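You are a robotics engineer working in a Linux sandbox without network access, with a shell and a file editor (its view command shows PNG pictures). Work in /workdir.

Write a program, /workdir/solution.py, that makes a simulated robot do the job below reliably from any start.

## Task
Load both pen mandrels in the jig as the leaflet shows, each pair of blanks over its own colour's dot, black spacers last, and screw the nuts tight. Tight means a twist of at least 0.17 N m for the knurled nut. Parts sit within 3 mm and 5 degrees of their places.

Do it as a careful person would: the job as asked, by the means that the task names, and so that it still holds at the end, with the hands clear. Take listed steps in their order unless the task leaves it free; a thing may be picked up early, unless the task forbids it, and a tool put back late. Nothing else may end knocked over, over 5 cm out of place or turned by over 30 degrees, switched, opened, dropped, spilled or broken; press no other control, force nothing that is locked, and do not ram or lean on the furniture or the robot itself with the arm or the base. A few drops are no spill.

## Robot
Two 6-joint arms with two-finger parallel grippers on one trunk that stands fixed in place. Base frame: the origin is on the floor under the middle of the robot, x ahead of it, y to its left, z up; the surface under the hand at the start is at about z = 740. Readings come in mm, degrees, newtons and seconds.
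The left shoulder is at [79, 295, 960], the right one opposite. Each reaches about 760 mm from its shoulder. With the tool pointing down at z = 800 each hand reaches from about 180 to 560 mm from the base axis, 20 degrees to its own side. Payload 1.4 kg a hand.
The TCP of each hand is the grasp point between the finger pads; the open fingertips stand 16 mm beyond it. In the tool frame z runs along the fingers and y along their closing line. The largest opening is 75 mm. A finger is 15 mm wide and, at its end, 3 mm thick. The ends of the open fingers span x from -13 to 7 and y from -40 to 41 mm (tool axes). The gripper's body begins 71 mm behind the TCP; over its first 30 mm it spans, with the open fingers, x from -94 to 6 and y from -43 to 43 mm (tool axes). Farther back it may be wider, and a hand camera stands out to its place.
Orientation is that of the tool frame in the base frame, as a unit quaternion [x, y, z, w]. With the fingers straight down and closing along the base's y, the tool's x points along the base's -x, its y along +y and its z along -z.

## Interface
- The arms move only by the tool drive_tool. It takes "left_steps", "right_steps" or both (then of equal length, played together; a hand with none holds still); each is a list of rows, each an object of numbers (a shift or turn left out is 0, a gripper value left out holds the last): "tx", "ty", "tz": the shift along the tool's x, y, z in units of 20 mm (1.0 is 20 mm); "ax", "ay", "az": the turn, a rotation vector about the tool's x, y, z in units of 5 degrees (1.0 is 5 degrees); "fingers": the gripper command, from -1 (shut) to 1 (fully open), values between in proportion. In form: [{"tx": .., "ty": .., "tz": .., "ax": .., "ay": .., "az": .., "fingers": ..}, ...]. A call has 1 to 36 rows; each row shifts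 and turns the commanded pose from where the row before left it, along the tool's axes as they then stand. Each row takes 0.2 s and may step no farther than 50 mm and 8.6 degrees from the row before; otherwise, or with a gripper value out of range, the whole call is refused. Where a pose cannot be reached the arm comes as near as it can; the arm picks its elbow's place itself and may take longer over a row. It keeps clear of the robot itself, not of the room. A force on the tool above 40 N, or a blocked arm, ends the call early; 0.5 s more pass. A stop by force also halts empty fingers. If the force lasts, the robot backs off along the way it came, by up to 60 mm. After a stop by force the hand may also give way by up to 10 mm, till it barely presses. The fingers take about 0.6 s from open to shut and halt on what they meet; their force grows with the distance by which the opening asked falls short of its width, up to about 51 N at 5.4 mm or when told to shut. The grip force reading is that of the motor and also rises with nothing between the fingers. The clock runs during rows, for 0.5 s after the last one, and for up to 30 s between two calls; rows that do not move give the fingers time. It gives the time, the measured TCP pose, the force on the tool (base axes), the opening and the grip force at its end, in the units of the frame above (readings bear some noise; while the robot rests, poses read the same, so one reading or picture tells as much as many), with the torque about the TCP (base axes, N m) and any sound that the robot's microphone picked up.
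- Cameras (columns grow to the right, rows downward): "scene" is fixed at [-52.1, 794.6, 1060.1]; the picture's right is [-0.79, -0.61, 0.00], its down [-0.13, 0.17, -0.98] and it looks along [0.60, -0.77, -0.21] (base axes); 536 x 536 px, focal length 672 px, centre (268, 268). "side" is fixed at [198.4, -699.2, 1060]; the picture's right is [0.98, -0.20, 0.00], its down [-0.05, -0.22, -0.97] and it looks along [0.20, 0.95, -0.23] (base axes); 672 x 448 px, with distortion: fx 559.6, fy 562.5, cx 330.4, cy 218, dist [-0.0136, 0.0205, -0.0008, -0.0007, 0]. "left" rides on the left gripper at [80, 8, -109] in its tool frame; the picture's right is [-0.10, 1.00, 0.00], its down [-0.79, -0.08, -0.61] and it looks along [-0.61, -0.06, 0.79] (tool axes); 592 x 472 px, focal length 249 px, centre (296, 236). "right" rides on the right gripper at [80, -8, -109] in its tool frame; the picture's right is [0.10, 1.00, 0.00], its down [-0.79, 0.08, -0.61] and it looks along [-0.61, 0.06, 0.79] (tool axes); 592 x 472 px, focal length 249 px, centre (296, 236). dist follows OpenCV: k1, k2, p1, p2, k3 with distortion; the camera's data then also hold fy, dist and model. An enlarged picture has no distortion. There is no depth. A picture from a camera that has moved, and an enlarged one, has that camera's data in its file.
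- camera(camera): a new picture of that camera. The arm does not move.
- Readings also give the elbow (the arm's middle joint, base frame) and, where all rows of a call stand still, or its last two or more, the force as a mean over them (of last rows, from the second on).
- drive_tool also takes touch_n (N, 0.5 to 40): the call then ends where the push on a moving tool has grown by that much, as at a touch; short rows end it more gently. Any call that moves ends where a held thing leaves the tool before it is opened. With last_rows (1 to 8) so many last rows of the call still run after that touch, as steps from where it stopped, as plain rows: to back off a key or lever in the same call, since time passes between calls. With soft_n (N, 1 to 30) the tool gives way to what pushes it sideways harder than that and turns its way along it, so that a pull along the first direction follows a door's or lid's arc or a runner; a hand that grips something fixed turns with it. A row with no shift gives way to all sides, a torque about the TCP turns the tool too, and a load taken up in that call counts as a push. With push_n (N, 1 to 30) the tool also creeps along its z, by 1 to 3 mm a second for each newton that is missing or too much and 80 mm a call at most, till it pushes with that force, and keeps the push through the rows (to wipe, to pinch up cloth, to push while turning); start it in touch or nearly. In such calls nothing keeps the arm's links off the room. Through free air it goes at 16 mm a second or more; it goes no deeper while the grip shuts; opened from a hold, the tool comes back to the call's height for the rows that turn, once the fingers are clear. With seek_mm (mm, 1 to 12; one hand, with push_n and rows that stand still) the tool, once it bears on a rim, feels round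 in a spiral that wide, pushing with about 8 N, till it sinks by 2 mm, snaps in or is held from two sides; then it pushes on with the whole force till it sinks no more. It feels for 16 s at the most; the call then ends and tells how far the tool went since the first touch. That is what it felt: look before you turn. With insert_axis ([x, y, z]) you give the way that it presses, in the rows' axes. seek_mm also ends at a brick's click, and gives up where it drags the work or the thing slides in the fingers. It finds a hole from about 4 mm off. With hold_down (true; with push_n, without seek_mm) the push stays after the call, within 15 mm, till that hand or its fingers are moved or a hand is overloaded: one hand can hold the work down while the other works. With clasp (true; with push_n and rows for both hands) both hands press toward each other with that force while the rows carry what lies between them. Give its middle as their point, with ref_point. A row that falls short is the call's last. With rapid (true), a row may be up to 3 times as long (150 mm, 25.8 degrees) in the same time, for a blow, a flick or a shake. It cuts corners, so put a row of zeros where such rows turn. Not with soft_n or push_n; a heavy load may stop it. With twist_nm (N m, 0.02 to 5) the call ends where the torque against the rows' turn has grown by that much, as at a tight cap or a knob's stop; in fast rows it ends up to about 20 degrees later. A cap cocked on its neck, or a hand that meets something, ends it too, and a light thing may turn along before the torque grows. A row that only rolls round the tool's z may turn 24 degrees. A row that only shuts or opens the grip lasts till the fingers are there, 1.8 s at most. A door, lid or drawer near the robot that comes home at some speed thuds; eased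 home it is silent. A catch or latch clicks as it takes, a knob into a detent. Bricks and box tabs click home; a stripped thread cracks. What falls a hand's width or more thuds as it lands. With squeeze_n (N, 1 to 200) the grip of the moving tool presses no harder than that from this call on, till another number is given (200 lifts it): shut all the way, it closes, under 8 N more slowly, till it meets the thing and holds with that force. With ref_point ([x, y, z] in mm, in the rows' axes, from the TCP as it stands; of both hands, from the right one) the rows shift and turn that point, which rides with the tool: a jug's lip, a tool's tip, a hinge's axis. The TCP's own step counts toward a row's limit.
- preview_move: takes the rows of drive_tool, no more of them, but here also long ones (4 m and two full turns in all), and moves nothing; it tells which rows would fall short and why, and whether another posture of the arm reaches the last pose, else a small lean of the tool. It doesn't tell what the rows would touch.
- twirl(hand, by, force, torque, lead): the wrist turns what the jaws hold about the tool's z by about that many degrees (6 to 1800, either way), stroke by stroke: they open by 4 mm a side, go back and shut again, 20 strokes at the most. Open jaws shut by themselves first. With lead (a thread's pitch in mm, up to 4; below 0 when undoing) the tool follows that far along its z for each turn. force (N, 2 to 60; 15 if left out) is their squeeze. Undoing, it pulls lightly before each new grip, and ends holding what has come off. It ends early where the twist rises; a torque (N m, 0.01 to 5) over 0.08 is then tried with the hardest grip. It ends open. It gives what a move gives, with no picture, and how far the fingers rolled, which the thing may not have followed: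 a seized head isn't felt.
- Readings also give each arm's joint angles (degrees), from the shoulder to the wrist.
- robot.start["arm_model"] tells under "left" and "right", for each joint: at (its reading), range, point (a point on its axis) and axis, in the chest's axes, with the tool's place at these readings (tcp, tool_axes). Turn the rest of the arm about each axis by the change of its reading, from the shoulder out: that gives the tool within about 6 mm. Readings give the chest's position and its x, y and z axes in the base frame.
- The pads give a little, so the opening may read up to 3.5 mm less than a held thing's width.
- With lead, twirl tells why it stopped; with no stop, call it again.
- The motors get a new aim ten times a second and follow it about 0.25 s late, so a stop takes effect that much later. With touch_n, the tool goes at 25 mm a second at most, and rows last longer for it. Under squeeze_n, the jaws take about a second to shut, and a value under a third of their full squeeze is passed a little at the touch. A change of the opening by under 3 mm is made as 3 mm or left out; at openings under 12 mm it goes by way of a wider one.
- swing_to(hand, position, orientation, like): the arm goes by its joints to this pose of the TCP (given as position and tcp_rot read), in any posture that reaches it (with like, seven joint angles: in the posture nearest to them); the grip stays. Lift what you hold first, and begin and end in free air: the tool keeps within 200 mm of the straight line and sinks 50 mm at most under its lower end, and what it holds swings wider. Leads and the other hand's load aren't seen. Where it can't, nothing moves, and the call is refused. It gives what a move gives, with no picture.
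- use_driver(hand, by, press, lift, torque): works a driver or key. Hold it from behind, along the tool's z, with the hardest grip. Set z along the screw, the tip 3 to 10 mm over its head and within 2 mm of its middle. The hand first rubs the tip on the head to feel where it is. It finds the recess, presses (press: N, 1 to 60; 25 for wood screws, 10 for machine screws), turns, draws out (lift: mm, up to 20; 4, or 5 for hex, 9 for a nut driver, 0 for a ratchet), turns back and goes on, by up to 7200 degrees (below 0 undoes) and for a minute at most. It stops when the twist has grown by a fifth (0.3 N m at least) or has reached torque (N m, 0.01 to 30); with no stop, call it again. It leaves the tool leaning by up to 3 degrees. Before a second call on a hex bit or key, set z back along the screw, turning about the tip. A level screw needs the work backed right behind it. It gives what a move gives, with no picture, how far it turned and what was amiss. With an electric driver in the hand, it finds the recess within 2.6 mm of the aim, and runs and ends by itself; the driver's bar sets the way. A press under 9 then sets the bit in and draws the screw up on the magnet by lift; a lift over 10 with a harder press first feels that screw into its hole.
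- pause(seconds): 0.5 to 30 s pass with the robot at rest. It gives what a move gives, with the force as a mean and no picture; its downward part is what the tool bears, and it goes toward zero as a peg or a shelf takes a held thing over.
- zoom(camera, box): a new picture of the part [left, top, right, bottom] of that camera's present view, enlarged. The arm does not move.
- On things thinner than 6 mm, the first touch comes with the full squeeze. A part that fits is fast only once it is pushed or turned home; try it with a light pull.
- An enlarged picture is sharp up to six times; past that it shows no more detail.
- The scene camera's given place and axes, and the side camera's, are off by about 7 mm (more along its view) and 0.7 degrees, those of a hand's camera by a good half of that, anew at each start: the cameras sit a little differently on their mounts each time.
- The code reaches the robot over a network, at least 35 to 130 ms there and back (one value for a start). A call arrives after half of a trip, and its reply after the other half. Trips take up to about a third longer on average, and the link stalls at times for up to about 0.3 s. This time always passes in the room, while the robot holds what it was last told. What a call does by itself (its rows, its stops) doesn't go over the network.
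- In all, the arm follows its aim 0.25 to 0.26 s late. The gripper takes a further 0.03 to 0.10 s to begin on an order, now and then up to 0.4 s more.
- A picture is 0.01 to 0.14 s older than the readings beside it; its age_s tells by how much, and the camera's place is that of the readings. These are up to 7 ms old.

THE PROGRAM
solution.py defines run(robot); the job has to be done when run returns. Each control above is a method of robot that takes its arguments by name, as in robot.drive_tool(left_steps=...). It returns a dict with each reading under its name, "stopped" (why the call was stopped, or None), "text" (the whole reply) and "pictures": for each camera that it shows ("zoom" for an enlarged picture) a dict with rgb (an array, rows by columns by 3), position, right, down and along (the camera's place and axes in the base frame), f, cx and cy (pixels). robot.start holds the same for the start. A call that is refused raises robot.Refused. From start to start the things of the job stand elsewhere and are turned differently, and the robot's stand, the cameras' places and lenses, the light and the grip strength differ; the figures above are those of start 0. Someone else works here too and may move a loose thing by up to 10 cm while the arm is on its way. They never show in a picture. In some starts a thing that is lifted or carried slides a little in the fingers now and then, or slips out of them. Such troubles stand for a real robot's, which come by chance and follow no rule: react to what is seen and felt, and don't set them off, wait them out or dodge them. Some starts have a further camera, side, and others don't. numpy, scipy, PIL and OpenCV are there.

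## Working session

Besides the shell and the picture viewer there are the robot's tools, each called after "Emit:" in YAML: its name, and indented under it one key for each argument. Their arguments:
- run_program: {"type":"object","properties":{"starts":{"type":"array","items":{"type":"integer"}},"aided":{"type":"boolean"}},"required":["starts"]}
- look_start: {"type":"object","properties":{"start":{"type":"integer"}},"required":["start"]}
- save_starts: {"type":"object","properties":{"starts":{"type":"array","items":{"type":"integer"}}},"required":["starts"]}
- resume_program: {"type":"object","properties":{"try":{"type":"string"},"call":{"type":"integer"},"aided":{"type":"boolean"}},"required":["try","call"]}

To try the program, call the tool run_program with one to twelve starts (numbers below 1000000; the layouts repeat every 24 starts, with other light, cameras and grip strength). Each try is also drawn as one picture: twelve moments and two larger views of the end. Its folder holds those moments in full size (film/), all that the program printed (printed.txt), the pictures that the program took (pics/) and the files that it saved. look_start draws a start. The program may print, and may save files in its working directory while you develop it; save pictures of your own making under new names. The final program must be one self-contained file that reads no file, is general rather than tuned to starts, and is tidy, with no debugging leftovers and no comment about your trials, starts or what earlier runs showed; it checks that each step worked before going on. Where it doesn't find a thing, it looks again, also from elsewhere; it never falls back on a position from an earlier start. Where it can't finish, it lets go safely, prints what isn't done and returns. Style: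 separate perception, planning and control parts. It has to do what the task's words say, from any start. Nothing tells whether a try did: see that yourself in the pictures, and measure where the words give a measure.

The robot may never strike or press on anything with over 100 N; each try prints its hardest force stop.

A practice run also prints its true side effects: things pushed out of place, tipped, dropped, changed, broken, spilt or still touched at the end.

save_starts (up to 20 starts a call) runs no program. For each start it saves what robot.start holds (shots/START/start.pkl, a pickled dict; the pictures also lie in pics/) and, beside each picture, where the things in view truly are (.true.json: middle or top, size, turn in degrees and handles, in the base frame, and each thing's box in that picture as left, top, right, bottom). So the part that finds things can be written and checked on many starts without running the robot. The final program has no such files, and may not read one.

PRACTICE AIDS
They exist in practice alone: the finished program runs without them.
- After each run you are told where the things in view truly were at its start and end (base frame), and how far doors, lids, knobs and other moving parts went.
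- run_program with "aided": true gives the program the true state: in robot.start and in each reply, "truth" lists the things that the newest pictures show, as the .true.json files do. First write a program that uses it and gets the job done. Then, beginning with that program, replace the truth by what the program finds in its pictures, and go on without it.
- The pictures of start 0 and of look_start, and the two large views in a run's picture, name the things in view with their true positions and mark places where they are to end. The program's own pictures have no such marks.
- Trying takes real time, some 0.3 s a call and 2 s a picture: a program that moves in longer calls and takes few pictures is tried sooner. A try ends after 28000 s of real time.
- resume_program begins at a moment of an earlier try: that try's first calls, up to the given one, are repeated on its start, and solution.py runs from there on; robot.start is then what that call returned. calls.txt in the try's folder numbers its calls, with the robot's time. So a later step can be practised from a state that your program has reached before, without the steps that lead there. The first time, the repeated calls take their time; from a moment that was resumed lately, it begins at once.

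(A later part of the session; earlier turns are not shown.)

Emit:
run_program:
  starts: [57,58,59,60,61,62,63,64,65,66,67,68]

```text
start 57: the program ran to its end; ended at 2075 s after 1086 calls; force stops 0; side effects: none; picture: runs/045_start57/film.png
truly, at the start (base frame, mm): pen mandrel middle [486.0, 200.0, 871.0], turned -90.0 degrees; steel bushing middle [600.0, -50.0, 745.0], turned -65.0 degrees; purple pen blank middle [630.0, 288.0, 765.0], turned -79.0 degrees; brass bushing middle [530.0, -274.0, 746.0], turned -96.0 degrees; purple pen blank middle [320.0, 12.0, 765.0], turned 105.0 degrees; steel bushing middle [344.0, -29.0, 745.0], turned 119.0 degrees; black spacer middle [323.0, -229.0, 748.0], turned 116.0 degrees; pen mandrel middle [554.0, 200.0, 871.0], turned -90.0 degrees; steel bushing middle [296.0, -193.0, 745.0], turned 23.0 degrees; yellow pen blank middle [288.0, 149.0, 765.0], turned -87.0 degrees; brass bushing middle [408.0, 60.0, 746.0], turned 108.0 degrees; yellow pen blank middle [391.0, 246.0, 765.0], turned 153.0 degrees; steel bushing middle [373.0, -72.0, 745.0], turned 36.0 degrees; black spacer middle [561.0, 21.0, 748.0], turned -34.0 degrees; knurled nut middle [379.0, -139.0, 745.0], turned 88.0 degrees; knurled nut middle [675.0, -243.0, 745.0], turned -64.0 degrees
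truly, at the end (base frame, mm): pen mandrel middle [490.0, 5.0, 871.0], turned -93.0 degrees; steel bushing middle [490.0, 6.0, 829.0], turned -72.0 degrees; purple pen blank middle [490.0, 6.0, 860.0], turned -95.0 degrees; brass bushing middle [490.0, 6.0, 891.0], turned -73.0 degrees; purple pen blank middle [490.0, 6.0, 922.0], turned 175.0 degrees; steel bushing middle [490.0, 6.0, 952.0], turned 123.0 degrees; black spacer middle [490.0, -105.0, 966.0], turned 80.0 degrees; pen mandrel middle [490.0, -105.0, 871.0], turned -154.0 degrees; steel bushing middle [490.0, -105.0, 952.0], turned -34.0 degrees; yellow pen blank middle [490.0, -105.0, 860.0], turned 179.0 degrees; brass bushing middle [490.0, -105.0, 891.0], turned 80.0 degrees; yellow pen blank middle [490.0, -105.0, 922.0], turned 86.0 degrees; steel bushing middle [490.0, -105.0, 829.0], turned 15.0 degrees; black spacer middle [490.0, 5.0, 966.0], turned -67.0 degrees; knurled nut middle [490.0, -105.0, 979.0], turned 90.0 degrees; knurled nut middle [490.0, 5.0, 979.0], turned -35.0 degrees
Both mandrels are loaded and their nuts are tight.
calls 1086 setbacks 0 t 2075 real 1239 [8, 8] [True, True]

start 58: the program ran to its end; ended at 1946 s after 1034 calls; force stops 0; side effects: none; picture: runs/045_start58/film.png
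truly, at the start (base frame, mm): pen mandrel middle [536.0, 300.0, 871.0], turned -90.0 degrees; steel bushing middle [412.0, -55.0, 745.0], turned 156.0 degrees; purple pen blank middle [390.0, 221.0, 765.0], turned -135.0 degrees; brass bushing middle [491.0, -121.0, 746.0], turned -13.0 degrees; purple pen blank middle [439.0, 343.0, 765.0], turned 117.0 degrees; steel bushing middle [397.0, -133.0, 745.0], turned -35.0 degrees; black spacer middle [458.0, -78.0, 748.0], turned -97.0 degrees; pen mandrel middle [604.0, 300.0, 871.0], turned -90.0 degrees; steel bushing middle [415.0, -16.0, 745.0], turned 154.0 degrees; yellow pen blank middle [381.0, 106.0, 765.0], turned -117.0 degrees; brass bushing middle [362.0, -123.0, 746.0], turned 67.0 degrees; yellow pen blank middle [377.0, 313.0, 765.0], turned -174.0 degrees; steel bushing middle [603.0, -93.0, 745.0], turned -145.0 degrees; black spacer middle [631.0, 54.0, 748.0], turned 119.0 degrees; knurled nut middle [434.0, -210.0, 745.0], turned -6.0 degrees; knurled nut middle [548.0, 211.0, 745.0], turned -123.0 degrees
truly, at the end (base frame, mm): pen mandrel middle [540.0, 105.0, 871.0], turned -94.0 degrees; steel bushing middle [540.0, -5.0, 829.0], turned 167.0 degrees; purple pen blank middle [540.0, 105.0, 860.0], turned -97.0 degrees; brass bushing middle [540.0, -5.0, 891.0], turned -8.0 degrees; purple pen blank middle [540.0, 105.0, 922.0], turned -9.0 degrees; steel bushing middle [540.0, 105.0, 952.0], turned -6.0 degrees; black spacer middle [540.0, -5.0, 966.0], turned -56.0 degrees; pen mandrel middle [540.0, -5.0, 871.0], turned -153.0 degrees; steel bushing middle [540.0, 105.0, 829.0], turned 174.0 degrees; yellow pen blank middle [540.0, -5.0, 860.0], turned -96.0 degrees; brass bushing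 middle [540.0, 105.0, 891.0], turned 81.0 degrees; yellow pen blank middle [540.0, -5.0, 922.0], turned -145.0 degrees; steel bushing middle [540.0, -5.0, 952.0], turned -80.0 degrees; black spacer middle [540.0, 105.0, 966.0], turned 143.0 degrees; knurled nut middle [540.0, -5.0, 979.0], turned -19.0 degrees; knurled nut middle [540.0, 105.0, 979.0], turned -160.0 degrees
Both mandrels are loaded and their nuts are tight.
calls 1034 setbacks 0 t 1946 real 1173 [8, 8] [True, True]

start 59: the program ran to its end; ended at 1996 s after 974 calls; force stops 0; side effects: none; picture: runs/045_start59/film.png
truly, at the start (base frame, mm): pen mandrel middle [436.0, 250.0, 871.0], turned -90.0 degrees; steel bushing middle [569.0, -19.0, 745.0], turned -83.0 degrees; purple pen blank middle [304.0, -138.0, 765.0], turned -109.0 degrees; brass bushing middle [232.0, -175.0, 746.0], turned -163.0 degrees; purple pen blank middle [504.0, 359.0, 765.0], turned 124.0 degrees; steel bushing middle [344.0, -231.0, 745.0], turned -106.0 degrees; black spacer middle [402.0, -216.0, 748.0], turned -76.0 degrees; pen mandrel middle [504.0, 250.0, 871.0], turned -90.0 degrees; steel bushing middle [360.0, 213.0, 745.0], turned -87.0 degrees; yellow pen blank middle [576.0, 324.0, 765.0], turned 21.0 degrees; brass bushing middle [330.0, -75.0, 746.0], turned 177.0 degrees; yellow pen blank middle [321.0, -16.0, 765.0], turned -30.0 degrees; steel bushing middle [490.0, -196.0, 745.0], turned 123.0 degrees; black spacer middle [531.0, -67.0, 748.0], turned -29.0 degrees; knurled nut middle [368.0, -122.0, 745.0], turned -87.0 degrees; knurled nut middle [595.0, -115.0, 745.0], turned -150.0 degrees
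truly, at the end (base frame, mm): pen mandrel middle [440.0, -55.0, 870.0], turned -154.0 degrees; steel bushing middle [440.0, 55.0, 952.0], turned -112.0 degrees; purple pen blank middle [440.0, 55.0, 860.0], turned -5.0 degrees; brass bushing middle [440.0, -55.0, 891.0], turned -124.0 degrees; purple pen blank middle [440.0, 55.0, 922.0], turned 85.0 degrees; steel bushing middle [440.0, -55.0, 952.0], turned -118.0 degrees; black spacer middle [440.0, -55.0, 966.0], turned -60.0 degrees; pen mandrel middle [440.0, 55.0, 871.0], turned -153.0 degrees; steel bushing middle [440.0, 55.0, 829.0], turned -96.0 degrees; yellow pen blank middle [440.0, -55.0, 922.0], turned 87.0 degrees; brass bushing middle [440.0, 55.0, 891.0], turned -164.0 degrees; yellow pen blank middle [440.0, -55.0, 860.0], turned -93.0 degrees; steel bushing middle [440.0, -55.0, 829.0], turned 134.0 degrees; black spacer middle [440.0, 55.0, 966.0], turned -69.0 degrees; knurled nut middle [440.0, -55.0, 979.0], turned -69.0 degrees; knurled nut middle [440.0, 55.0, 979.0], turned -132.0 degrees
Both mandrels are loaded and their nuts are tight.
calls 974 setbacks 0 t 1996 real 1197 [8, 8] [True, True]

start 60: the program ran to its end; ended at 2091 s after 1167 calls; force stops 0; side effects: none; picture: runs/045_start60/film.png
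truly, at the start (base frame, mm): pen mandrel middle [436.0, 300.0, 871.0], turned -90.0 degrees; steel bushing middle [527.0, -157.0, 745.0], turned -134.0 degrees; purple pen blank middle [513.0, 191.0, 765.0], turned 94.0 degrees; brass bushing middle [574.0, -197.0, 746.0], turned 177.0 degrees; purple pen blank middle [582.0, 308.0, 765.0], turned -44.0 degrees; steel bushing middle [352.0, -192.0, 745.0], turned 113.0 degrees; black spacer middle [271.0, -55.0, 748.0], turned 129.0 degrees; pen mandrel middle [504.0, 300.0, 871.0], turned -90.0 degrees; steel bushing middle [557.0, 49.0, 745.0], turned 160.0 degrees; yellow pen blank middle [351.0, 98.0, 765.0], turned -129.0 degrees; brass bushing middle [558.0, 16.0, 746.0], turned 98.0 degrees; yellow pen blank middle [604.0, 253.0, 765.0], turned 179.0 degrees; steel bushing middle [243.0, 175.0, 745.0], turned 110.0 degrees; black spacer middle [264.0, 71.0, 748.0], turned -33.0 degrees; knurled nut middle [275.0, -187.0, 745.0], turned -4.0 degrees; knurled nut middle [401.0, -119.0, 745.0], turned -2.0 degrees
truly, at the end (base frame, mm): pen mandrel middle [440.0, -5.0, 871.0], turned -153.0 degrees; steel bushing middle [440.0, -5.0, 829.0], turned -121.0 degrees; purple pen blank middle [440.0, 105.0, 860.0], turned 88.0 degrees; brass bushing middle [440.0, -5.0, 891.0], turned -164.0 degrees; purple pen blank middle [440.0, 105.0, 922.0], turned 0.0 degrees; steel bushing middle [440.0, 105.0, 829.0], turned 156.0 degrees; black spacer middle [440.0, -5.0, 966.0], turned 134.0 degrees; pen mandrel middle [440.0, 105.0, 870.0], turned -93.0 degrees; steel bushing middle [440.0, 105.0, 952.0], turned -145.0 degrees; yellow pen blank middle [440.0, -5.0, 860.0], turned 170.0 degrees; brass bushing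 middle [440.0, 105.0, 891.0], turned 87.0 degrees; yellow pen blank middle [440.0, -5.0, 922.0], turned 169.0 degrees; steel bushing middle [440.0, -5.0, 952.0], turned 56.0 degrees; black spacer middle [440.0, 105.0, 966.0], turned 10.0 degrees; knurled nut middle [440.0, 105.0, 979.0], turned 53.0 degrees; knurled nut middle [440.0, -5.0, 979.0], turned 5.0 degrees
Both mandrels are loaded and their nuts are tight.
calls 1167 setbacks 0 t 2091 real 1287 [8, 8] [True, True]

start 61: the program ran to its end; ended at 1688 s after 943 calls; force stops 0; side effects: pm nut1 on the floor; picture: runs/045_start61/film.png
truly, at the start (base frame, mm): pen mandrel middle [436.0, 300.0, 871.0], turned -90.0 degrees; steel bushing middle [566.0, -8.0, 745.0], turned 2.0 degrees; purple pen blank middle [285.0, 242.0, 765.0], turned -133.0 degrees; brass bushing middle [355.0, -44.0, 746.0], turned -125.0 degrees; purple pen blank middle [230.0, 118.0, 765.0], turned 77.0 degrees; steel bushing middle [507.0, 19.0, 745.0], turned -53.0 degrees; black spacer middle [380.0, -225.0, 748.0], turned -82.0 degrees; pen mandrel middle [504.0, 300.0, 871.0], turned -90.0 degrees; steel bushing middle [302.0, -51.0, 745.0], turned -30.0 degrees; yellow pen blank middle [409.0, 191.0, 765.0], turned -66.0 degrees; brass bushing middle [289.0, 48.0, 746.0], turned 29.0 degrees; yellow pen blank middle [463.0, 211.0, 765.0], turned -138.0 degrees; steel bushing middle [416.0, -73.0, 745.0], turned -161.0 degrees; black spacer middle [338.0, 98.0, 748.0], turned 34.0 degrees; knurled nut middle [267.0, 2.0, 745.0], turned -86.0 degrees; knurled nut middle [605.0, -70.0, 745.0], turned -130.0 degrees
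truly, at the end (base frame, mm): pen mandrel middle [440.0, -5.0, 871.0], turned -152.0 degrees; steel bushing middle [440.0, 105.0, 952.0], turned 29.0 degrees; purple pen blank middle [440.0, 105.0, 922.0], turned -90.0 degrees; brass bushing middle [440.0, 105.0, 891.0], turned -142.0 degrees; purple pen blank middle [440.0, 105.0, 860.0], turned 180.0 degrees; steel bushing middle [440.0, -5.0, 829.0], turned -68.0 degrees; black spacer middle [440.0, -5.0, 966.0], turned -54.0 degrees; pen mandrel middle [440.0, 105.0, 871.0], turned -87.0 degrees; steel bushing middle [440.0, 105.0, 829.0], turned -13.0 degrees; yellow pen blank middle [440.0, -5.0, 860.0], turned -1.0 degrees; brass bushing middle [440.0, -5.0, 891.0], turned 38.0 degrees; yellow pen blank middle [440.0, -5.0, 922.0], turned -90.0 degrees; steel bushing middle [440.0, -5.0, 952.0], turned -163.0 degrees; black spacer middle [440.0, 105.0, 966.0], turned 40.0 degrees; knurled nut middle [237.0, -233.0, 12.0], turned -151.0 degrees; knurled nut middle [605.0, -70.0, 745.0], turned -130.0 degrees
The job is not done: a thing is not found again (nut).
calls 943 setbacks 6 t 1687 real 984 [7, 7] [False, False]

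start 62: the program ran to its end; ended at 2311 s after 1227 calls; force stops 0; side effects: none; picture: runs/045_start62/film.png
truly, at the start (base frame, mm): pen mandrel middle [536.0, 300.0, 871.0], turned -90.0 degrees; steel bushing middle [619.0, -21.0, 745.0], turned -111.0 degrees; purple pen blank middle [389.0, 99.0, 765.0], turned -148.0 degrees; brass bushing middle [446.0, 132.0, 746.0], turned -156.0 degrees; purple pen blank middle [634.0, 128.0, 765.0], turned -169.0 degrees; steel bushing middle [449.0, 97.0, 745.0], turned 26.0 degrees; black spacer middle [384.0, -14.0, 748.0], turned -54.0 degrees; pen mandrel middle [604.0, 300.0, 871.0], turned -90.0 degrees; steel bushing middle [728.0, -180.0, 745.0], turned 34.0 degrees; yellow pen blank middle [438.0, 172.0, 765.0], turned -139.0 degrees; brass bushing middle [679.0, 67.0, 746.0], turned 155.0 degrees; yellow pen blank middle [661.0, 186.0, 765.0], turned -139.0 degrees; steel bushing middle [477.0, -166.0, 745.0], turned -174.0 degrees; black spacer middle [449.0, 247.0, 748.0], turned -73.0 degrees; knurled nut middle [360.0, -196.0, 745.0], turned -163.0 degrees; knurled nut middle [439.0, 24.0, 745.0], turned 132.0 degrees
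truly, at the end (base frame, mm): pen mandrel middle [540.0, 105.0, 870.0], turned -93.0 degrees; steel bushing middle [540.0, 105.0, 952.0], turned -131.0 degrees; purple pen blank middle [540.0, 105.0, 860.0], turned -115.0 degrees; brass bushing middle [540.0, 105.0, 891.0], turned -150.0 degrees; purple pen blank middle [540.0, 105.0, 922.0], turned 174.0 degrees; steel bushing middle [540.0, 105.0, 829.0], turned 43.0 degrees; black spacer middle [540.0, -5.0, 966.0], turned -75.0 degrees; pen mandrel middle [540.0, -5.0, 870.0], turned -153.0 degrees; steel bushing middle [540.0, -5.0, 952.0], turned 46.0 degrees; yellow pen blank middle [540.0, -5.0, 860.0], turned 176.0 degrees; brass bushing middle [540.0, -5.0, 891.0], turned 179.0 degrees; yellow pen blank middle [540.0, -5.0, 922.0], turned 173.0 degrees; steel bushing middle [540.0, -5.0, 829.0], turned -177.0 degrees; black spacer middle [540.0, 105.0, 966.0], turned -95.0 degrees; knurled nut middle [540.0, -5.0, 979.0], turned 160.0 degrees; knurled nut middle [540.0, 105.0, 979.0], turned 130.0 degrees
Both mandrels are loaded and their nuts are tight.
calls 1227 setbacks 2 t 2311 real 1295 [8, 8] [True, True]

start 63: the program ran to its end; ended at 2133 s after 1142 calls; force stops 0; side effects: none; picture: runs/045_start63/film.png
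truly, at the start (base frame, mm): pen mandrel middle [436.0, 250.0, 871.0], turned -90.0 degrees; steel bushing middle [551.0, -278.0, 745.0], turned 105.0 degrees; purple pen blank middle [264.0, 226.0, 765.0], turned -60.0 degrees; brass bushing middle [588.0, 13.0, 746.0], turned 3.0 degrees; purple pen blank middle [421.0, 145.0, 765.0], turned -94.0 degrees; steel bushing middle [547.0, -233.0, 745.0], turned 108.0 degrees; black spacer middle [329.0, -251.0, 748.0], turned -16.0 degrees; pen mandrel middle [504.0, 250.0, 871.0], turned -90.0 degrees; steel bushing middle [228.0, -139.0, 745.0], turned 75.0 degrees; yellow pen blank middle [273.0, 149.0, 765.0], turned 177.0 degrees; brass bushing middle [291.0, -165.0, 746.0], turned -71.0 degrees; yellow pen blank middle [253.0, 18.0, 765.0], turned 53.0 degrees; steel bushing middle [558.0, -42.0, 745.0], turned 118.0 degrees; black spacer middle [305.0, -68.0, 748.0], turned 45.0 degrees; knurled nut middle [290.0, -122.0, 745.0], turned -35.0 degrees; knurled nut middle [549.0, 38.0, 745.0], turned 98.0 degrees
truly, at the end (base frame, mm): pen mandrel middle [440.0, -55.0, 871.0], turned -154.0 degrees; steel bushing middle [440.0, -55.0, 829.0], turned 141.0 degrees; purple pen blank middle [440.0, 55.0, 922.0], turned -6.0 degrees; brass bushing middle [440.0, -55.0, 891.0], turned 21.0 degrees; purple pen blank middle [440.0, 55.0, 860.0], turned -97.0 degrees; steel bushing middle [440.0, 55.0, 829.0], turned 135.0 degrees; black spacer middle [440.0, -55.0, 966.0], turned 48.0 degrees; pen mandrel middle [440.0, 55.0, 871.0], turned -94.0 degrees; steel bushing middle [440.0, 55.0, 952.0], turned 121.0 degrees; yellow pen blank middle [440.0, -55.0, 860.0], turned 88.0 degrees; brass bushing middle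 [440.0, 55.0, 891.0], turned -48.0 degrees; yellow pen blank middle [440.0, -55.0, 922.0], turned -96.0 degrees; steel bushing middle [440.0, -55.0, 952.0], turned 43.0 degrees; black spacer middle [440.0, 55.0, 966.0], turned 59.0 degrees; knurled nut middle [440.0, 55.0, 979.0], turned -3.0 degrees; knurled nut middle [440.0, -55.0, 979.0], turned 95.0 degrees
Both mandrels are loaded and their nuts are tight.
calls 1142 setbacks 1 t 2133 real 1293 [8, 8] [True, True]

start 64: the program ran to its end; ended at 1006 s after 575 calls; force stops 0; side effects: pm blank2d on the floor; picture: runs/045_start64/film.png
truly, at the start (base frame, mm): pen mandrel middle [536.0, 350.0, 871.0], turned -90.0 degrees; steel bushing middle [380.0, -158.0, 745.0], turned 168.0 degrees; purple pen blank middle [404.0, 315.0, 765.0], turned -145.0 degrees; brass bushing middle [399.0, 95.0, 746.0], turned 40.0 degrees; purple pen blank middle [632.0, 152.0, 765.0], turned -136.0 degrees; steel bushing middle [410.0, 229.0, 745.0], turned 142.0 degrees; black spacer middle [449.0, 122.0, 748.0], turned 68.0 degrees; pen mandrel middle [604.0, 350.0, 871.0], turned -90.0 degrees; steel bushing middle [553.0, -23.0, 745.0], turned 70.0 degrees; yellow pen blank middle [625.0, 253.0, 765.0], turned 120.0 degrees; brass bushing middle [434.0, 5.0, 746.0], turned 107.0 degrees; yellow pen blank middle [476.0, 194.0, 765.0], turned -175.0 degrees; steel bushing middle [632.0, -97.0, 745.0], turned -82.0 degrees; black spacer middle [539.0, 208.0, 748.0], turned -32.0 degrees; knurled nut middle [380.0, 6.0, 745.0], turned 127.0 degrees; knurled nut middle [449.0, -110.0, 745.0], turned -55.0 degrees
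truly, at the end (base frame, mm): pen mandrel middle [540.0, 155.0, 871.0], turned -92.0 degrees; steel bushing middle [540.0, 45.0, 829.0], turned -172.0 degrees; purple pen blank middle [540.0, 155.0, 860.0], turned -180.0 degrees; brass bushing middle [399.0, 95.0, 746.0], turned 40.0 degrees; purple pen blank middle [632.0, 152.0, 765.0], turned -136.0 degrees; steel bushing middle [540.0, 155.0, 829.0], turned 139.0 degrees; black spacer middle [449.0, 122.0, 748.0], turned 68.0 degrees; pen mandrel middle [540.0, 45.0, 871.0], turned -151.0 degrees; steel bushing middle [553.0, -23.0, 745.0], turned 70.0 degrees; yellow pen blank middle [625.0, 253.0, 765.0], turned 120.0 degrees; brass bushing middle [434.0, 5.0, 746.0], turned 107.0 degrees; yellow pen blank middle [419.0, 703.0, 10.0], turned -149.0 degrees; steel bushing middle [632.0, -97.0, 745.0], turned -82.0 degrees; black spacer middle [539.0, 208.0, 748.0], turned -32.0 degrees; knurled nut middle [380.0, 6.0, 745.0], turned 127.0 degrees; knurled nut middle [449.0, -110.0, 745.0], turned -55.0 degrees
The job is not done: a thing is not found again (yellow).
calls 575 setbacks 4 t 1006 real 682 [3, 2] [False, False]

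start 65: the program ran to its end; ended at 2154 s after 1186 calls; force stops 0; side effects: none; picture: runs/045_start65/film.png
truly, at the start (base frame, mm): pen mandrel middle [436.0, 300.0, 871.0], turned -90.0 degrees; steel bushing middle [371.0, -71.0, 745.0], turned 64.0 degrees; purple pen blank middle [563.0, 195.0, 765.0], turned -90.0 degrees; brass bushing middle [520.0, 212.0, 746.0], turned -11.0 degrees; purple pen blank middle [556.0, 54.0, 765.0], turned -142.0 degrees; steel bushing middle [520.0, 9.0, 745.0], turned 132.0 degrees; black spacer middle [356.0, -224.0, 748.0], turned -135.0 degrees; pen mandrel middle [504.0, 300.0, 871.0], turned -90.0 degrees; steel bushing middle [269.0, 42.0, 745.0], turned 52.0 degrees; yellow pen blank middle [241.0, -35.0, 765.0], turned 137.0 degrees; brass bushing middle [410.0, -165.0, 746.0], turned 155.0 degrees; yellow pen blank middle [353.0, 83.0, 765.0], turned -137.0 degrees; steel bushing middle [469.0, -246.0, 745.0], turned -114.0 degrees; black spacer middle [361.0, -6.0, 748.0], turned 112.0 degrees; knurled nut middle [295.0, -153.0, 745.0], turned -65.0 degrees; knurled nut middle [521.0, -210.0, 745.0], turned -152.0 degrees
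truly, at the end (base frame, mm): pen mandrel middle [440.0, -5.0, 871.0], turned -154.0 degrees; steel bushing middle [440.0, 105.0, 952.0], turned 166.0 degrees; purple pen blank middle [440.0, 105.0, 860.0], turned -95.0 degrees; brass bushing middle [440.0, -5.0, 891.0], turned -49.0 degrees; purple pen blank middle [440.0, 105.0, 922.0], turned -95.0 degrees; steel bushing middle [440.0, -5.0, 952.0], turned 59.0 degrees; black spacer middle [440.0, 105.0, 966.0], turned -77.0 degrees; pen mandrel middle [440.0, 105.0, 870.0], turned -94.0 degrees; steel bushing middle [440.0, 105.0, 829.0], turned 80.0 degrees; yellow pen blank middle [440.0, -5.0, 922.0], turned -95.0 degrees; brass bushing middle [440.0, 105.0, 891.0], turned -157.0 degrees; yellow pen blank middle [440.0, -5.0, 860.0], turned -96.0 degrees; steel bushing middle [440.0, -5.0, 829.0], turned -73.0 degrees; black spacer middle [440.0, -5.0, 966.0], turned 118.0 degrees; knurled nut middle [440.0, 105.0, 979.0], turned -25.0 degrees; knurled nut middle [440.0, -5.0, 979.0], turned -115.0 degrees
Both mandrels are loaded and their nuts are tight.
calls 1186 setbacks 2 t 2154 real 1264 [8, 8] [True, True]

start 66: the program ran to its end; ended at 2426 s after 1390 calls; force stops 0; side effects: none; picture: runs/045_start66/film.png
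truly, at the start (base frame, mm): pen mandrel middle [436.0, 250.0, 871.0], turned -90.0 degrees; steel bushing middle [437.0, -205.0, 745.0], turned -41.0 degrees; purple pen blank middle [347.0, 68.0, 765.0], turned -98.0 degrees; brass bushing middle [232.0, -130.0, 746.0], turned -39.0 degrees; purple pen blank middle [322.0, 158.0, 765.0], turned -56.0 degrees; steel bushing middle [587.0, 65.0, 745.0], turned -99.0 degrees; black spacer middle [381.0, -269.0, 748.0], turned -130.0 degrees; pen mandrel middle [504.0, 250.0, 871.0], turned -90.0 degrees; steel bushing middle [267.0, -108.0, 745.0], turned -133.0 degrees; yellow pen blank middle [548.0, 69.0, 765.0], turned 70.0 degrees; brass bushing middle [537.0, 2.0, 746.0], turned 125.0 degrees; yellow pen blank middle [550.0, 111.0, 765.0], turned 78.0 degrees; steel bushing middle [231.0, -223.0, 745.0], turned -51.0 degrees; black spacer middle [401.0, -132.0, 748.0], turned 114.0 degrees; knurled nut middle [327.0, -152.0, 745.0], turned 32.0 degrees; knurled nut middle [496.0, -193.0, 745.0], turned 58.0 degrees
truly, at the end (base frame, mm): pen mandrel middle [440.0, -55.0, 871.0], turned -154.0 degrees; purple pen blank middle [440.0, 55.0, 922.0], turned -7.0 degrees; brass bushing middle [440.0, 55.0, 891.0], turned 16.0 degrees; purple pen blank middle [440.0, 55.0, 860.0], turned 1.0 degrees; steel bushing middle [440.0, 55.0, 952.0], turned -105.0 degrees; black spacer middle [440.0, 55.0, 966.0], turned -92.0 degrees; pen mandrel middle [440.0, 55.0, 870.0], turned -154.0 degrees; yellow pen blank middle [440.0, -55.0, 922.0], turned -94.0 degrees; brass bushing middle [440.0, -55.0, 891.0], turned 64.0 degrees; yellow pen blank middle [440.0, -55.0, 860.0], turned 178.0 degrees; steel bushing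 middle [440.0, -55.0, 952.0], turned 19.0 degrees; black spacer middle [440.0, -55.0, 966.0], turned 121.0 degrees; knurled nut middle [440.0, 55.0, 979.0], turned 75.0 degrees; knurled nut middle [440.0, -55.0, 979.0], turned 93.0 degrees; wooden apple middle [300.0, 610.0, 769.0], turned 90.0 degrees; walnut bowl middle [350.0, 425.0, 759.0], turned 90.0 degrees
Both mandrels are loaded and their nuts are tight.
calls 1390 setbacks 1 t 2426 real 1353 [8, 8] [True, True]

start 67: the program ran to its end; ended at 2158 s after 1149 calls; force stops 0; side effects: none; picture: runs/045_start67/film.png
truly, at the start (base frame, mm): pen mandrel middle [536.0, 250.0, 871.0], turned -90.0 degrees; steel bushing middle [433.0, 15.0, 745.0], turned 22.0 degrees; purple pen blank middle [617.0, 148.0, 765.0], turned 13.0 degrees; brass bushing middle [538.0, -262.0, 746.0], turned 131.0 degrees; purple pen blank middle [407.0, 162.0, 765.0], turned -59.0 degrees; steel bushing middle [396.0, -273.0, 745.0], turned -28.0 degrees; black spacer middle [344.0, -224.0, 748.0], turned -47.0 degrees; pen mandrel middle [604.0, 250.0, 871.0], turned -90.0 degrees; steel bushing middle [436.0, 99.0, 745.0], turned 171.0 degrees; yellow pen blank middle [543.0, 167.0, 765.0], turned -63.0 degrees; brass bushing middle [478.0, -149.0, 746.0], turned 177.0 degrees; yellow pen blank middle [334.0, 227.0, 765.0], turned 168.0 degrees; steel bushing middle [435.0, -75.0, 745.0], turned -168.0 degrees; black spacer middle [638.0, -67.0, 748.0], turned 158.0 degrees; knurled nut middle [376.0, -14.0, 745.0], turned 62.0 degrees; knurled nut middle [484.0, -204.0, 745.0], turned -107.0 degrees
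truly, at the end (base frame, mm): pen mandrel middle [540.0, 55.0, 871.0], turned -93.0 degrees; steel bushing middle [540.0, 55.0, 829.0], turned 35.0 degrees; purple pen blank middle [540.0, 55.0, 922.0], turned -7.0 degrees; brass bushing middle [540.0, 55.0, 891.0], turned 178.0 degrees; purple pen blank middle [540.0, 55.0, 860.0], turned -2.0 degrees; steel bushing middle [540.0, -55.0, 952.0], turned 1.0 degrees; black spacer middle [540.0, -55.0, 966.0], turned -45.0 degrees; pen mandrel middle [540.0, -55.0, 871.0], turned -154.0 degrees; steel bushing middle [540.0, 55.0, 952.0], turned 161.0 degrees; yellow pen blank middle [540.0, -55.0, 922.0], turned 170.0 degrees; brass bushing middle [540.0, -55.0, 891.0], turned -171.0 degrees; yellow pen blank middle [540.0, -55.0, 860.0], turned 82.0 degrees; steel bushing middle [540.0, -55.0, 829.0], turned -174.0 degrees; black spacer middle [540.0, 55.0, 966.0], turned -169.0 degrees; knurled nut middle [540.0, 55.0, 979.0], turned 74.0 degrees; knurled nut middle [540.0, -55.0, 979.0], turned -116.0 degrees
Both mandrels are loaded and their nuts are tight.
calls 1149 setbacks 3 t 2158 real 1261 [8, 8] [True, True]

start 68: the program ran to its end; ended at 1791 s after 892 calls; force stops 0; side effects: none; picture: runs/045_start68/film.png
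truly, at the start (base frame, mm): pen mandrel middle [486.0, 200.0, 871.0], turned -90.0 degrees; steel bushing middle [368.0, 64.0, 745.0], turned -70.0 degrees; purple pen blank middle [478.0, 107.0, 765.0], turned -13.0 degrees; brass bushing middle [617.0, -140.0, 746.0], turned -170.0 degrees; purple pen blank middle [385.0, 143.0, 765.0], turned 156.0 degrees; steel bushing middle [381.0, -77.0, 745.0], turned 154.0 degrees; black spacer middle [469.0, -272.0, 748.0], turned 169.0 degrees; pen mandrel middle [554.0, 200.0, 871.0], turned -90.0 degrees; steel bushing middle [565.0, -179.0, 745.0], turned 151.0 degrees; yellow pen blank middle [332.0, -40.0, 765.0], turned 125.0 degrees; brass bushing middle [375.0, -184.0, 746.0], turned -180.0 degrees; yellow pen blank middle [365.0, -140.0, 765.0], turned -24.0 degrees; steel bushing middle [513.0, -211.0, 745.0], turned 64.0 degrees; black spacer middle [307.0, -224.0, 748.0], turned -108.0 degrees; knurled nut middle [299.0, -267.0, 745.0], turned -22.0 degrees; knurled nut middle [450.0, -181.0, 745.0], turned 8.0 degrees
truly, at the end (base frame, mm): pen mandrel middle [490.0, 5.0, 871.0], turned -94.0 degrees; steel bushing middle [490.0, 5.0, 829.0], turned -64.0 degrees; purple pen blank middle [490.0, 5.0, 922.0], turned 12.0 degrees; brass bushing middle [490.0, -105.0, 891.0], turned -174.0 degrees; purple pen blank middle [490.0, 5.0, 860.0], turned 174.0 degrees; steel bushing middle [490.0, -105.0, 952.0], turned 138.0 degrees; black spacer middle [490.0, -105.0, 966.0], turned 179.0 degrees; pen mandrel middle [490.0, -105.0, 871.0], turned -153.0 degrees; steel bushing middle [490.0, 5.0, 952.0], turned 162.0 degrees; yellow pen blank middle [490.0, -105.0, 860.0], turned 89.0 degrees; brass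 bushing middle [490.0, 5.0, 891.0], turned 136.0 degrees; yellow pen blank middle [490.0, -105.0, 922.0], turned -94.0 degrees; steel bushing middle [490.0, -105.0, 829.0], turned 81.0 degrees; black spacer middle [490.0, 5.0, 966.0], turned -64.0 degrees; knurled nut middle [490.0, 5.0, 979.0], turned 39.0 degrees; knurled nut middle [490.0, -105.0, 979.0], turned 17.0 degrees
Both mandrels are loaded and their nuts are tight.
calls 892 setbacks 0 t 1791 real 1099 [8, 8] [True, True]
```

```bash
cd /workdir; for s in 61 62 63 64 65 66 67; do echo "== $s"; grep -B3 -A1 -E 'Trying|^   !' runs/045_start$s/detail.txt | grep -vE '^--' | cut -c1-160; grep review runs/045_start$s/detail.txt; done
```

```text
== 61
   load [ 0.5 -0.2 -0. ] [-0.1  0.1  0.9] 0.72
   stand [ 3.6 -0.1 -0.2]
  > steel [ 352. -141.] r tilt 45 lean 0.0 askew 0.0 az 100.0 40.0 cost 4.9 yellow call 241 see 50 t 450
   !1 take take take come_from_above look call 249 see 51 gap [20.3, 25.5]
Setback: the steel is not seen where it should be.
  > brass [361. -46.] r tilt 45 lean 0.0 askew 0.0 az 40.0 40.0 cost 4.9 yellow call 394 see 143 t 724
   pick [ 1.53 -0.08  1.61]
   load [ 0.4 -0.1  0.3] [ 0.  -0.  -0.1] 0.58
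   !2 deliver thread_part engage carry travel follow glide glide drive send call 418 see 151 gap [32.8, 0.0]
Setback: the right arm was stopped: stopped in row 14 (right hand): the held thing left the tool; the commanded pose is now the measured one.
   lowered 102 of 106 [-1.3 -1.  -0.7]
   seated 0.68 [ 0.77  0.99 -0.33] yaw -30
  > purple [292. 240.] l tilt 30 lean 0.0 askew 0.0 az 270.0 0.0 cost 7.6 purple call 523 see 187 t 922
   !3 take take take come_from_above settle tap tap drive send call 533 see 189 gap [30.2, 11.9]
Setback: the left arm was stopped: out of reach.
   review 2 [('purple', array([293., 240., 765.]), False, 49, 0.98)] []
  > purple [293. 240.] l tilt 30 lean 0.0 askew 0.0 az 0.0 0.0 cost 7.9 purple call 544 see 203 t 953
   !4 take take take come_from_above settle tap tap drive send call 554 see 205 gap [31.0, 11.9]
Setback: the left arm was stopped: out of reach.
  > nut [273.   0.] l tilt 45 lean 0.0 askew 0.0 az 300.0 30.0 cost 4.9 purple call 774 see 286 t 1327
   pick [-0.44 -1.22 -0.36]
   load [ 0.  -0.4 -0.2] [-0.  -0.  -0.1] 0.66
   !5 deliver start_nut engage carry travel follow glide glide drive send call 787 see 289 gap [0.0, 29.0]
Setback: the left arm was stopped: stopped in row 27 (left hand): the held thing left the tool; the commanded pose is now the measured one.
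   review 32 [('spacer', array([446., 103., 966.]), False, 0, 0.7)] ['nut']
   !6 review review call 939 see 502 gap [11.9, 29.0]
The job is not done: a thing is not found again (nut).
   review 2 [('steel', array([ 443., -175.,  746.]), False, 0, 0.75)] []
   review 2 [('brass', array([385.,  56., 746.]), False, 0, 0.88)] []
   review 2 [('purple', array([293., 240., 765.]), False, 49, 0.98)] []
   review 2 [('purple', array([293., 240., 765.]), False, 49, 0.99)] []
   review 32 [('spacer', array([446., 103., 966.]), False, 0, 0.7)] ['nut']
   !6 review review call 939 see 502 gap [11.9, 29.0]
== 62
  > brass [667.  60.] l tilt 45 lean 10 askew 0.0 az 290.0 310.0 cost 18.8 [ 390. -100.] call 74 see 0 t 178
   pick [-0.32 -0.93  0.05]
   !1 take take take close_on call 91 see 4 gap [0.0, 75.0]
Setback: the fingers did not close on the brass as they should.
   stroke 0 -123 24.2 0.00 over spacer 5.0
   stroke 1 -123 22.8 0.00 over spacer 4.7
   stroke 2 -124 23.8 0.00 over spacer 4.3
   !2 screw_down screw_down swing call 1105 see 274 gap [45.5, 24.0]
Setback: the right arm can't swing round the nut.
   review 2 [('brass', array([670.,  60., 746.]), False, 0, 0.9)] []
== 63
  > steel [552. -45.] r tilt 45 lean 0.0 askew 0.0 az 60.0 30.0 cost 5.6 yellow call 568 see 151 t 914
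   pick [-0.08 -0.03 -0.75]
   load [ 0.6 -0.2 -0.4] [-0.1 -0.  -0. ] 0.60
   !1 deliver thread_part engage carry travel follow glide glide drive send call 593 see 155 gap [27.3, 0.0]
Setback: the right arm was stopped: stopped in row 16 (right hand): the held thing left the tool; the commanded pose is now the measured one.
   review 2 [('steel', array([ 580., -130.,  746.]), True, 62, 0.69)] []
   review 3 [('steel', array([290.,  19., 746.]), True, 62, 0.77)] []
   review 2 [('steel', array([290.,  18., 746.]), False, 0, 0.88)] []
== 64
   lowered 110 of 166 [ 0.  -0.9 -0. ]
   seated 0.58 [0.66 0.82 0.47] yaw -0
  > steel [ 383. -150.] l tilt 45 lean 0.0 askew 0.0 az 310.0 330.0 cost 5.3 yellow call 226 see 57 t 372
   !1 take take take come_from_above look call 230 see 58 gap [24.3, 75.0]
Setback: the steel is not seen where it should be.
  > steel [391. -91.] l tilt 45 lean 0.0 askew 0.0 az 330.0 330.0 cost 5.1 yellow call 250 see 98 t 407
   pick [-0.52  0.87 -1.51]
   load [ 0.4 -0.5 -0.6] [ 0.   0.  -0.1] 0.67
   !2 deliver thread_part engage carry travel follow glide glide drive send call 273 see 102 gap [0.0, 75.0]
Setback: the left arm was stopped: stopped in row 20 (left hand): the held thing left the tool; the commanded pose is now the measured one.
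  > yellow [472. 205.] l tilt 48 lean 0.0 askew 0.0 az 0.0 0.0 cost 6.0 yellow call 400 see 213 t 630
   pick [0.41 0.56 0.19]
   load [ 0.3 -0.3 -0.2] [-0.   0.2 -0.1] 0.94
   !3 deliver thread_part engage carry travel follow glide glide drive send call 417 see 217 gap [0.0, 75.0]
Setback: the left arm was stopped: stopped in row 14 (left hand): the held thing left the tool; the commanded pose is now the measured one.
   review 32 [('purple', array([537., 167., 861.]), False, 1, 0.96)] ['yellow']
   !4 review review call 571 see 462 gap [12.0, 75.0]
The job is not done: a thing is not found again (yellow).
   review 2 [('steel', array([391., -91., 746.]), False, 0, 0.85)] []
   review 3 [('steel', array([403.,  70., 746.]), False, 0, 0.77)] []
   review 32 [('purple', array([537., 167., 861.]), False, 1, 0.96)] ['yellow']
   !4 review review call 571 see 462 gap [12.0, 75.0]
== 65
   lowered 130 of 156 [-0.1 -0.  -0.8]
   seated 0.78 [-0.97  0.28  0.72] yaw 2
  > brass [ 406. -170.] r tilt 45 lean 0.0 askew 0.0 az 20.0 40.0 cost 4.9 yellow call 369 see 94 t 589
   !1 take take take come_from_above look call 377 see 95 gap [32.8, 26.7]
Setback: the brass is not seen where it should be.
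   seated 0.95 [0.95 0.29 0.35] yaw 3
  > steel [369. -75.] r tilt 45 lean 0.0 askew 0.0 az 40.0 40.0 cost 4.9 yellow call 546 see 148 t 891
   pick [0.68 0.32 2.96]
   !2 take take take lift straight glide glide drive send call 565 see 151 gap [32.8, 0.0]
Setback: the right arm was stopped: stopped in row 6 (right hand): the held thing left the tool; the commanded pose is now the measured one.
   review 2 [('brass', array([ 452., -121.,  746.]), False, 0, 0.93)] []
   review 2 [('steel', array([367., -81., 746.]), True, 130, 0.67)] []
   review 2 [('steel', array([273.,  -2., 746.]), False, 0, 0.89)] []
== 66
   lowered 92 of 94 [-0.1  0.7  0.1]
   seated 0.98 [1.47 1.13 0.19] yaw -0
  > steel [ 230. -220.] l tilt 45 lean 0.0 askew 0.0 az 270.0 330.0 cost 5.3 purple call 896 see 225 t 1342
   !1 take take take come_from_above settle tap tap drive send call 911 see 227 gap [26.6, 32.8]
Setback: the left arm was stopped: out of reach.
   review 2 [('steel', array([ 230., -220.,  746.]), False, 0, 0.93)] []
== 67
   load [-0.1  0.1 -0. ] [ 0.1  0.1 -0.2] 0.81
   load [ 0.1 -0.2 -0. ] [-0.1 -0.1  0.5] 0.81
   load [ 0.1 -0.  -0. ] [ 0.  -0.   1.3] 0.78
Trying again: the mandrel has slid through the fingers.
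   !1 deliver raise_mandrel look_at_load find_held_mandrel call 99 see 12 gap [5.5, 75.1]
Setback: the mandrel has slid through the fingers.
   load [-3.1  2.5  0.3] [ 0.4  0.8 -0.2] 0.76
   stand [-2.1  1.2  1. ]
  > steel [436.  20.] l tilt 45 lean 0.0 askew 0.0 az 320.0 330.0 cost 5.0 purple call 219 see 58 t 367
   !2 take take take come_from_above look call 223 see 59 gap [24.4, 75.1]
Setback: the steel is not seen where it should be.
   engage -0.4 [ 0.35 -0.87 -8.06] [ 2.8 -0.6 -0.5]
   apart 0.4
   lowered 40 of 44 [-0.5 -0.1 -1.5]
   !3 deliver thread_part see_seated call 676 see 254 gap [26.6, 32.9]
Setback: the steel is not seen on the rod.
   review 3 [('steel', array([367.,  80., 746.]), False, 0, 0.81)] []
```

```bash
cd /workdir; wc -l src/*; ls dev | head -100
```

```text
   216 src/a_base.py
   839 src/b_perception.py
   214 src/c_calibration.py
   738 src/d_planning.py
   275 src/e_control.py
   184 src/f_survey.py
   514 src/g_skills.py
   137 src/h_job.py
  3117 total
base.py
build.py
det.sh
dry.py
dryall.sh
ds.py
ev_blank.py
ev_cases.py
ev_collar.py
ev_det.py
ev_floor.py
ev_fric.py
ev_hand.py
ev_held.py
ev_held2.py
ev_lean.py
ev_lie.py
ev_loc.py
ev_map.py
ev_part.py
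ev_patch.py
ev_perch.py
ev_plan.py
ev_play.py
ev_pp.py
ev_re.py
ev_rods.py
ev_route.py
ev_see.py
ev_shape.py
ev_stray.py
ev_survey.py
ev_tap.py
ev_tip.py
ev_tip2.py
ev_why.py
hooks.py
kin.py
last.sh
ld.py
lib.py
mont.py
per.py
pnp.pkl
routes.pkl
sh_survey.py
sub.py
x_drop.py
x_full.py
x_hand.py
x_inject.py
x_k1.py
x_l1.py
x_m1.py
x_m2.py
x_n1.py
x_nut.py
x_play.py
x_pulse.py
x_settle.py
x_short.py
x_survey.py
x_sync.py
```

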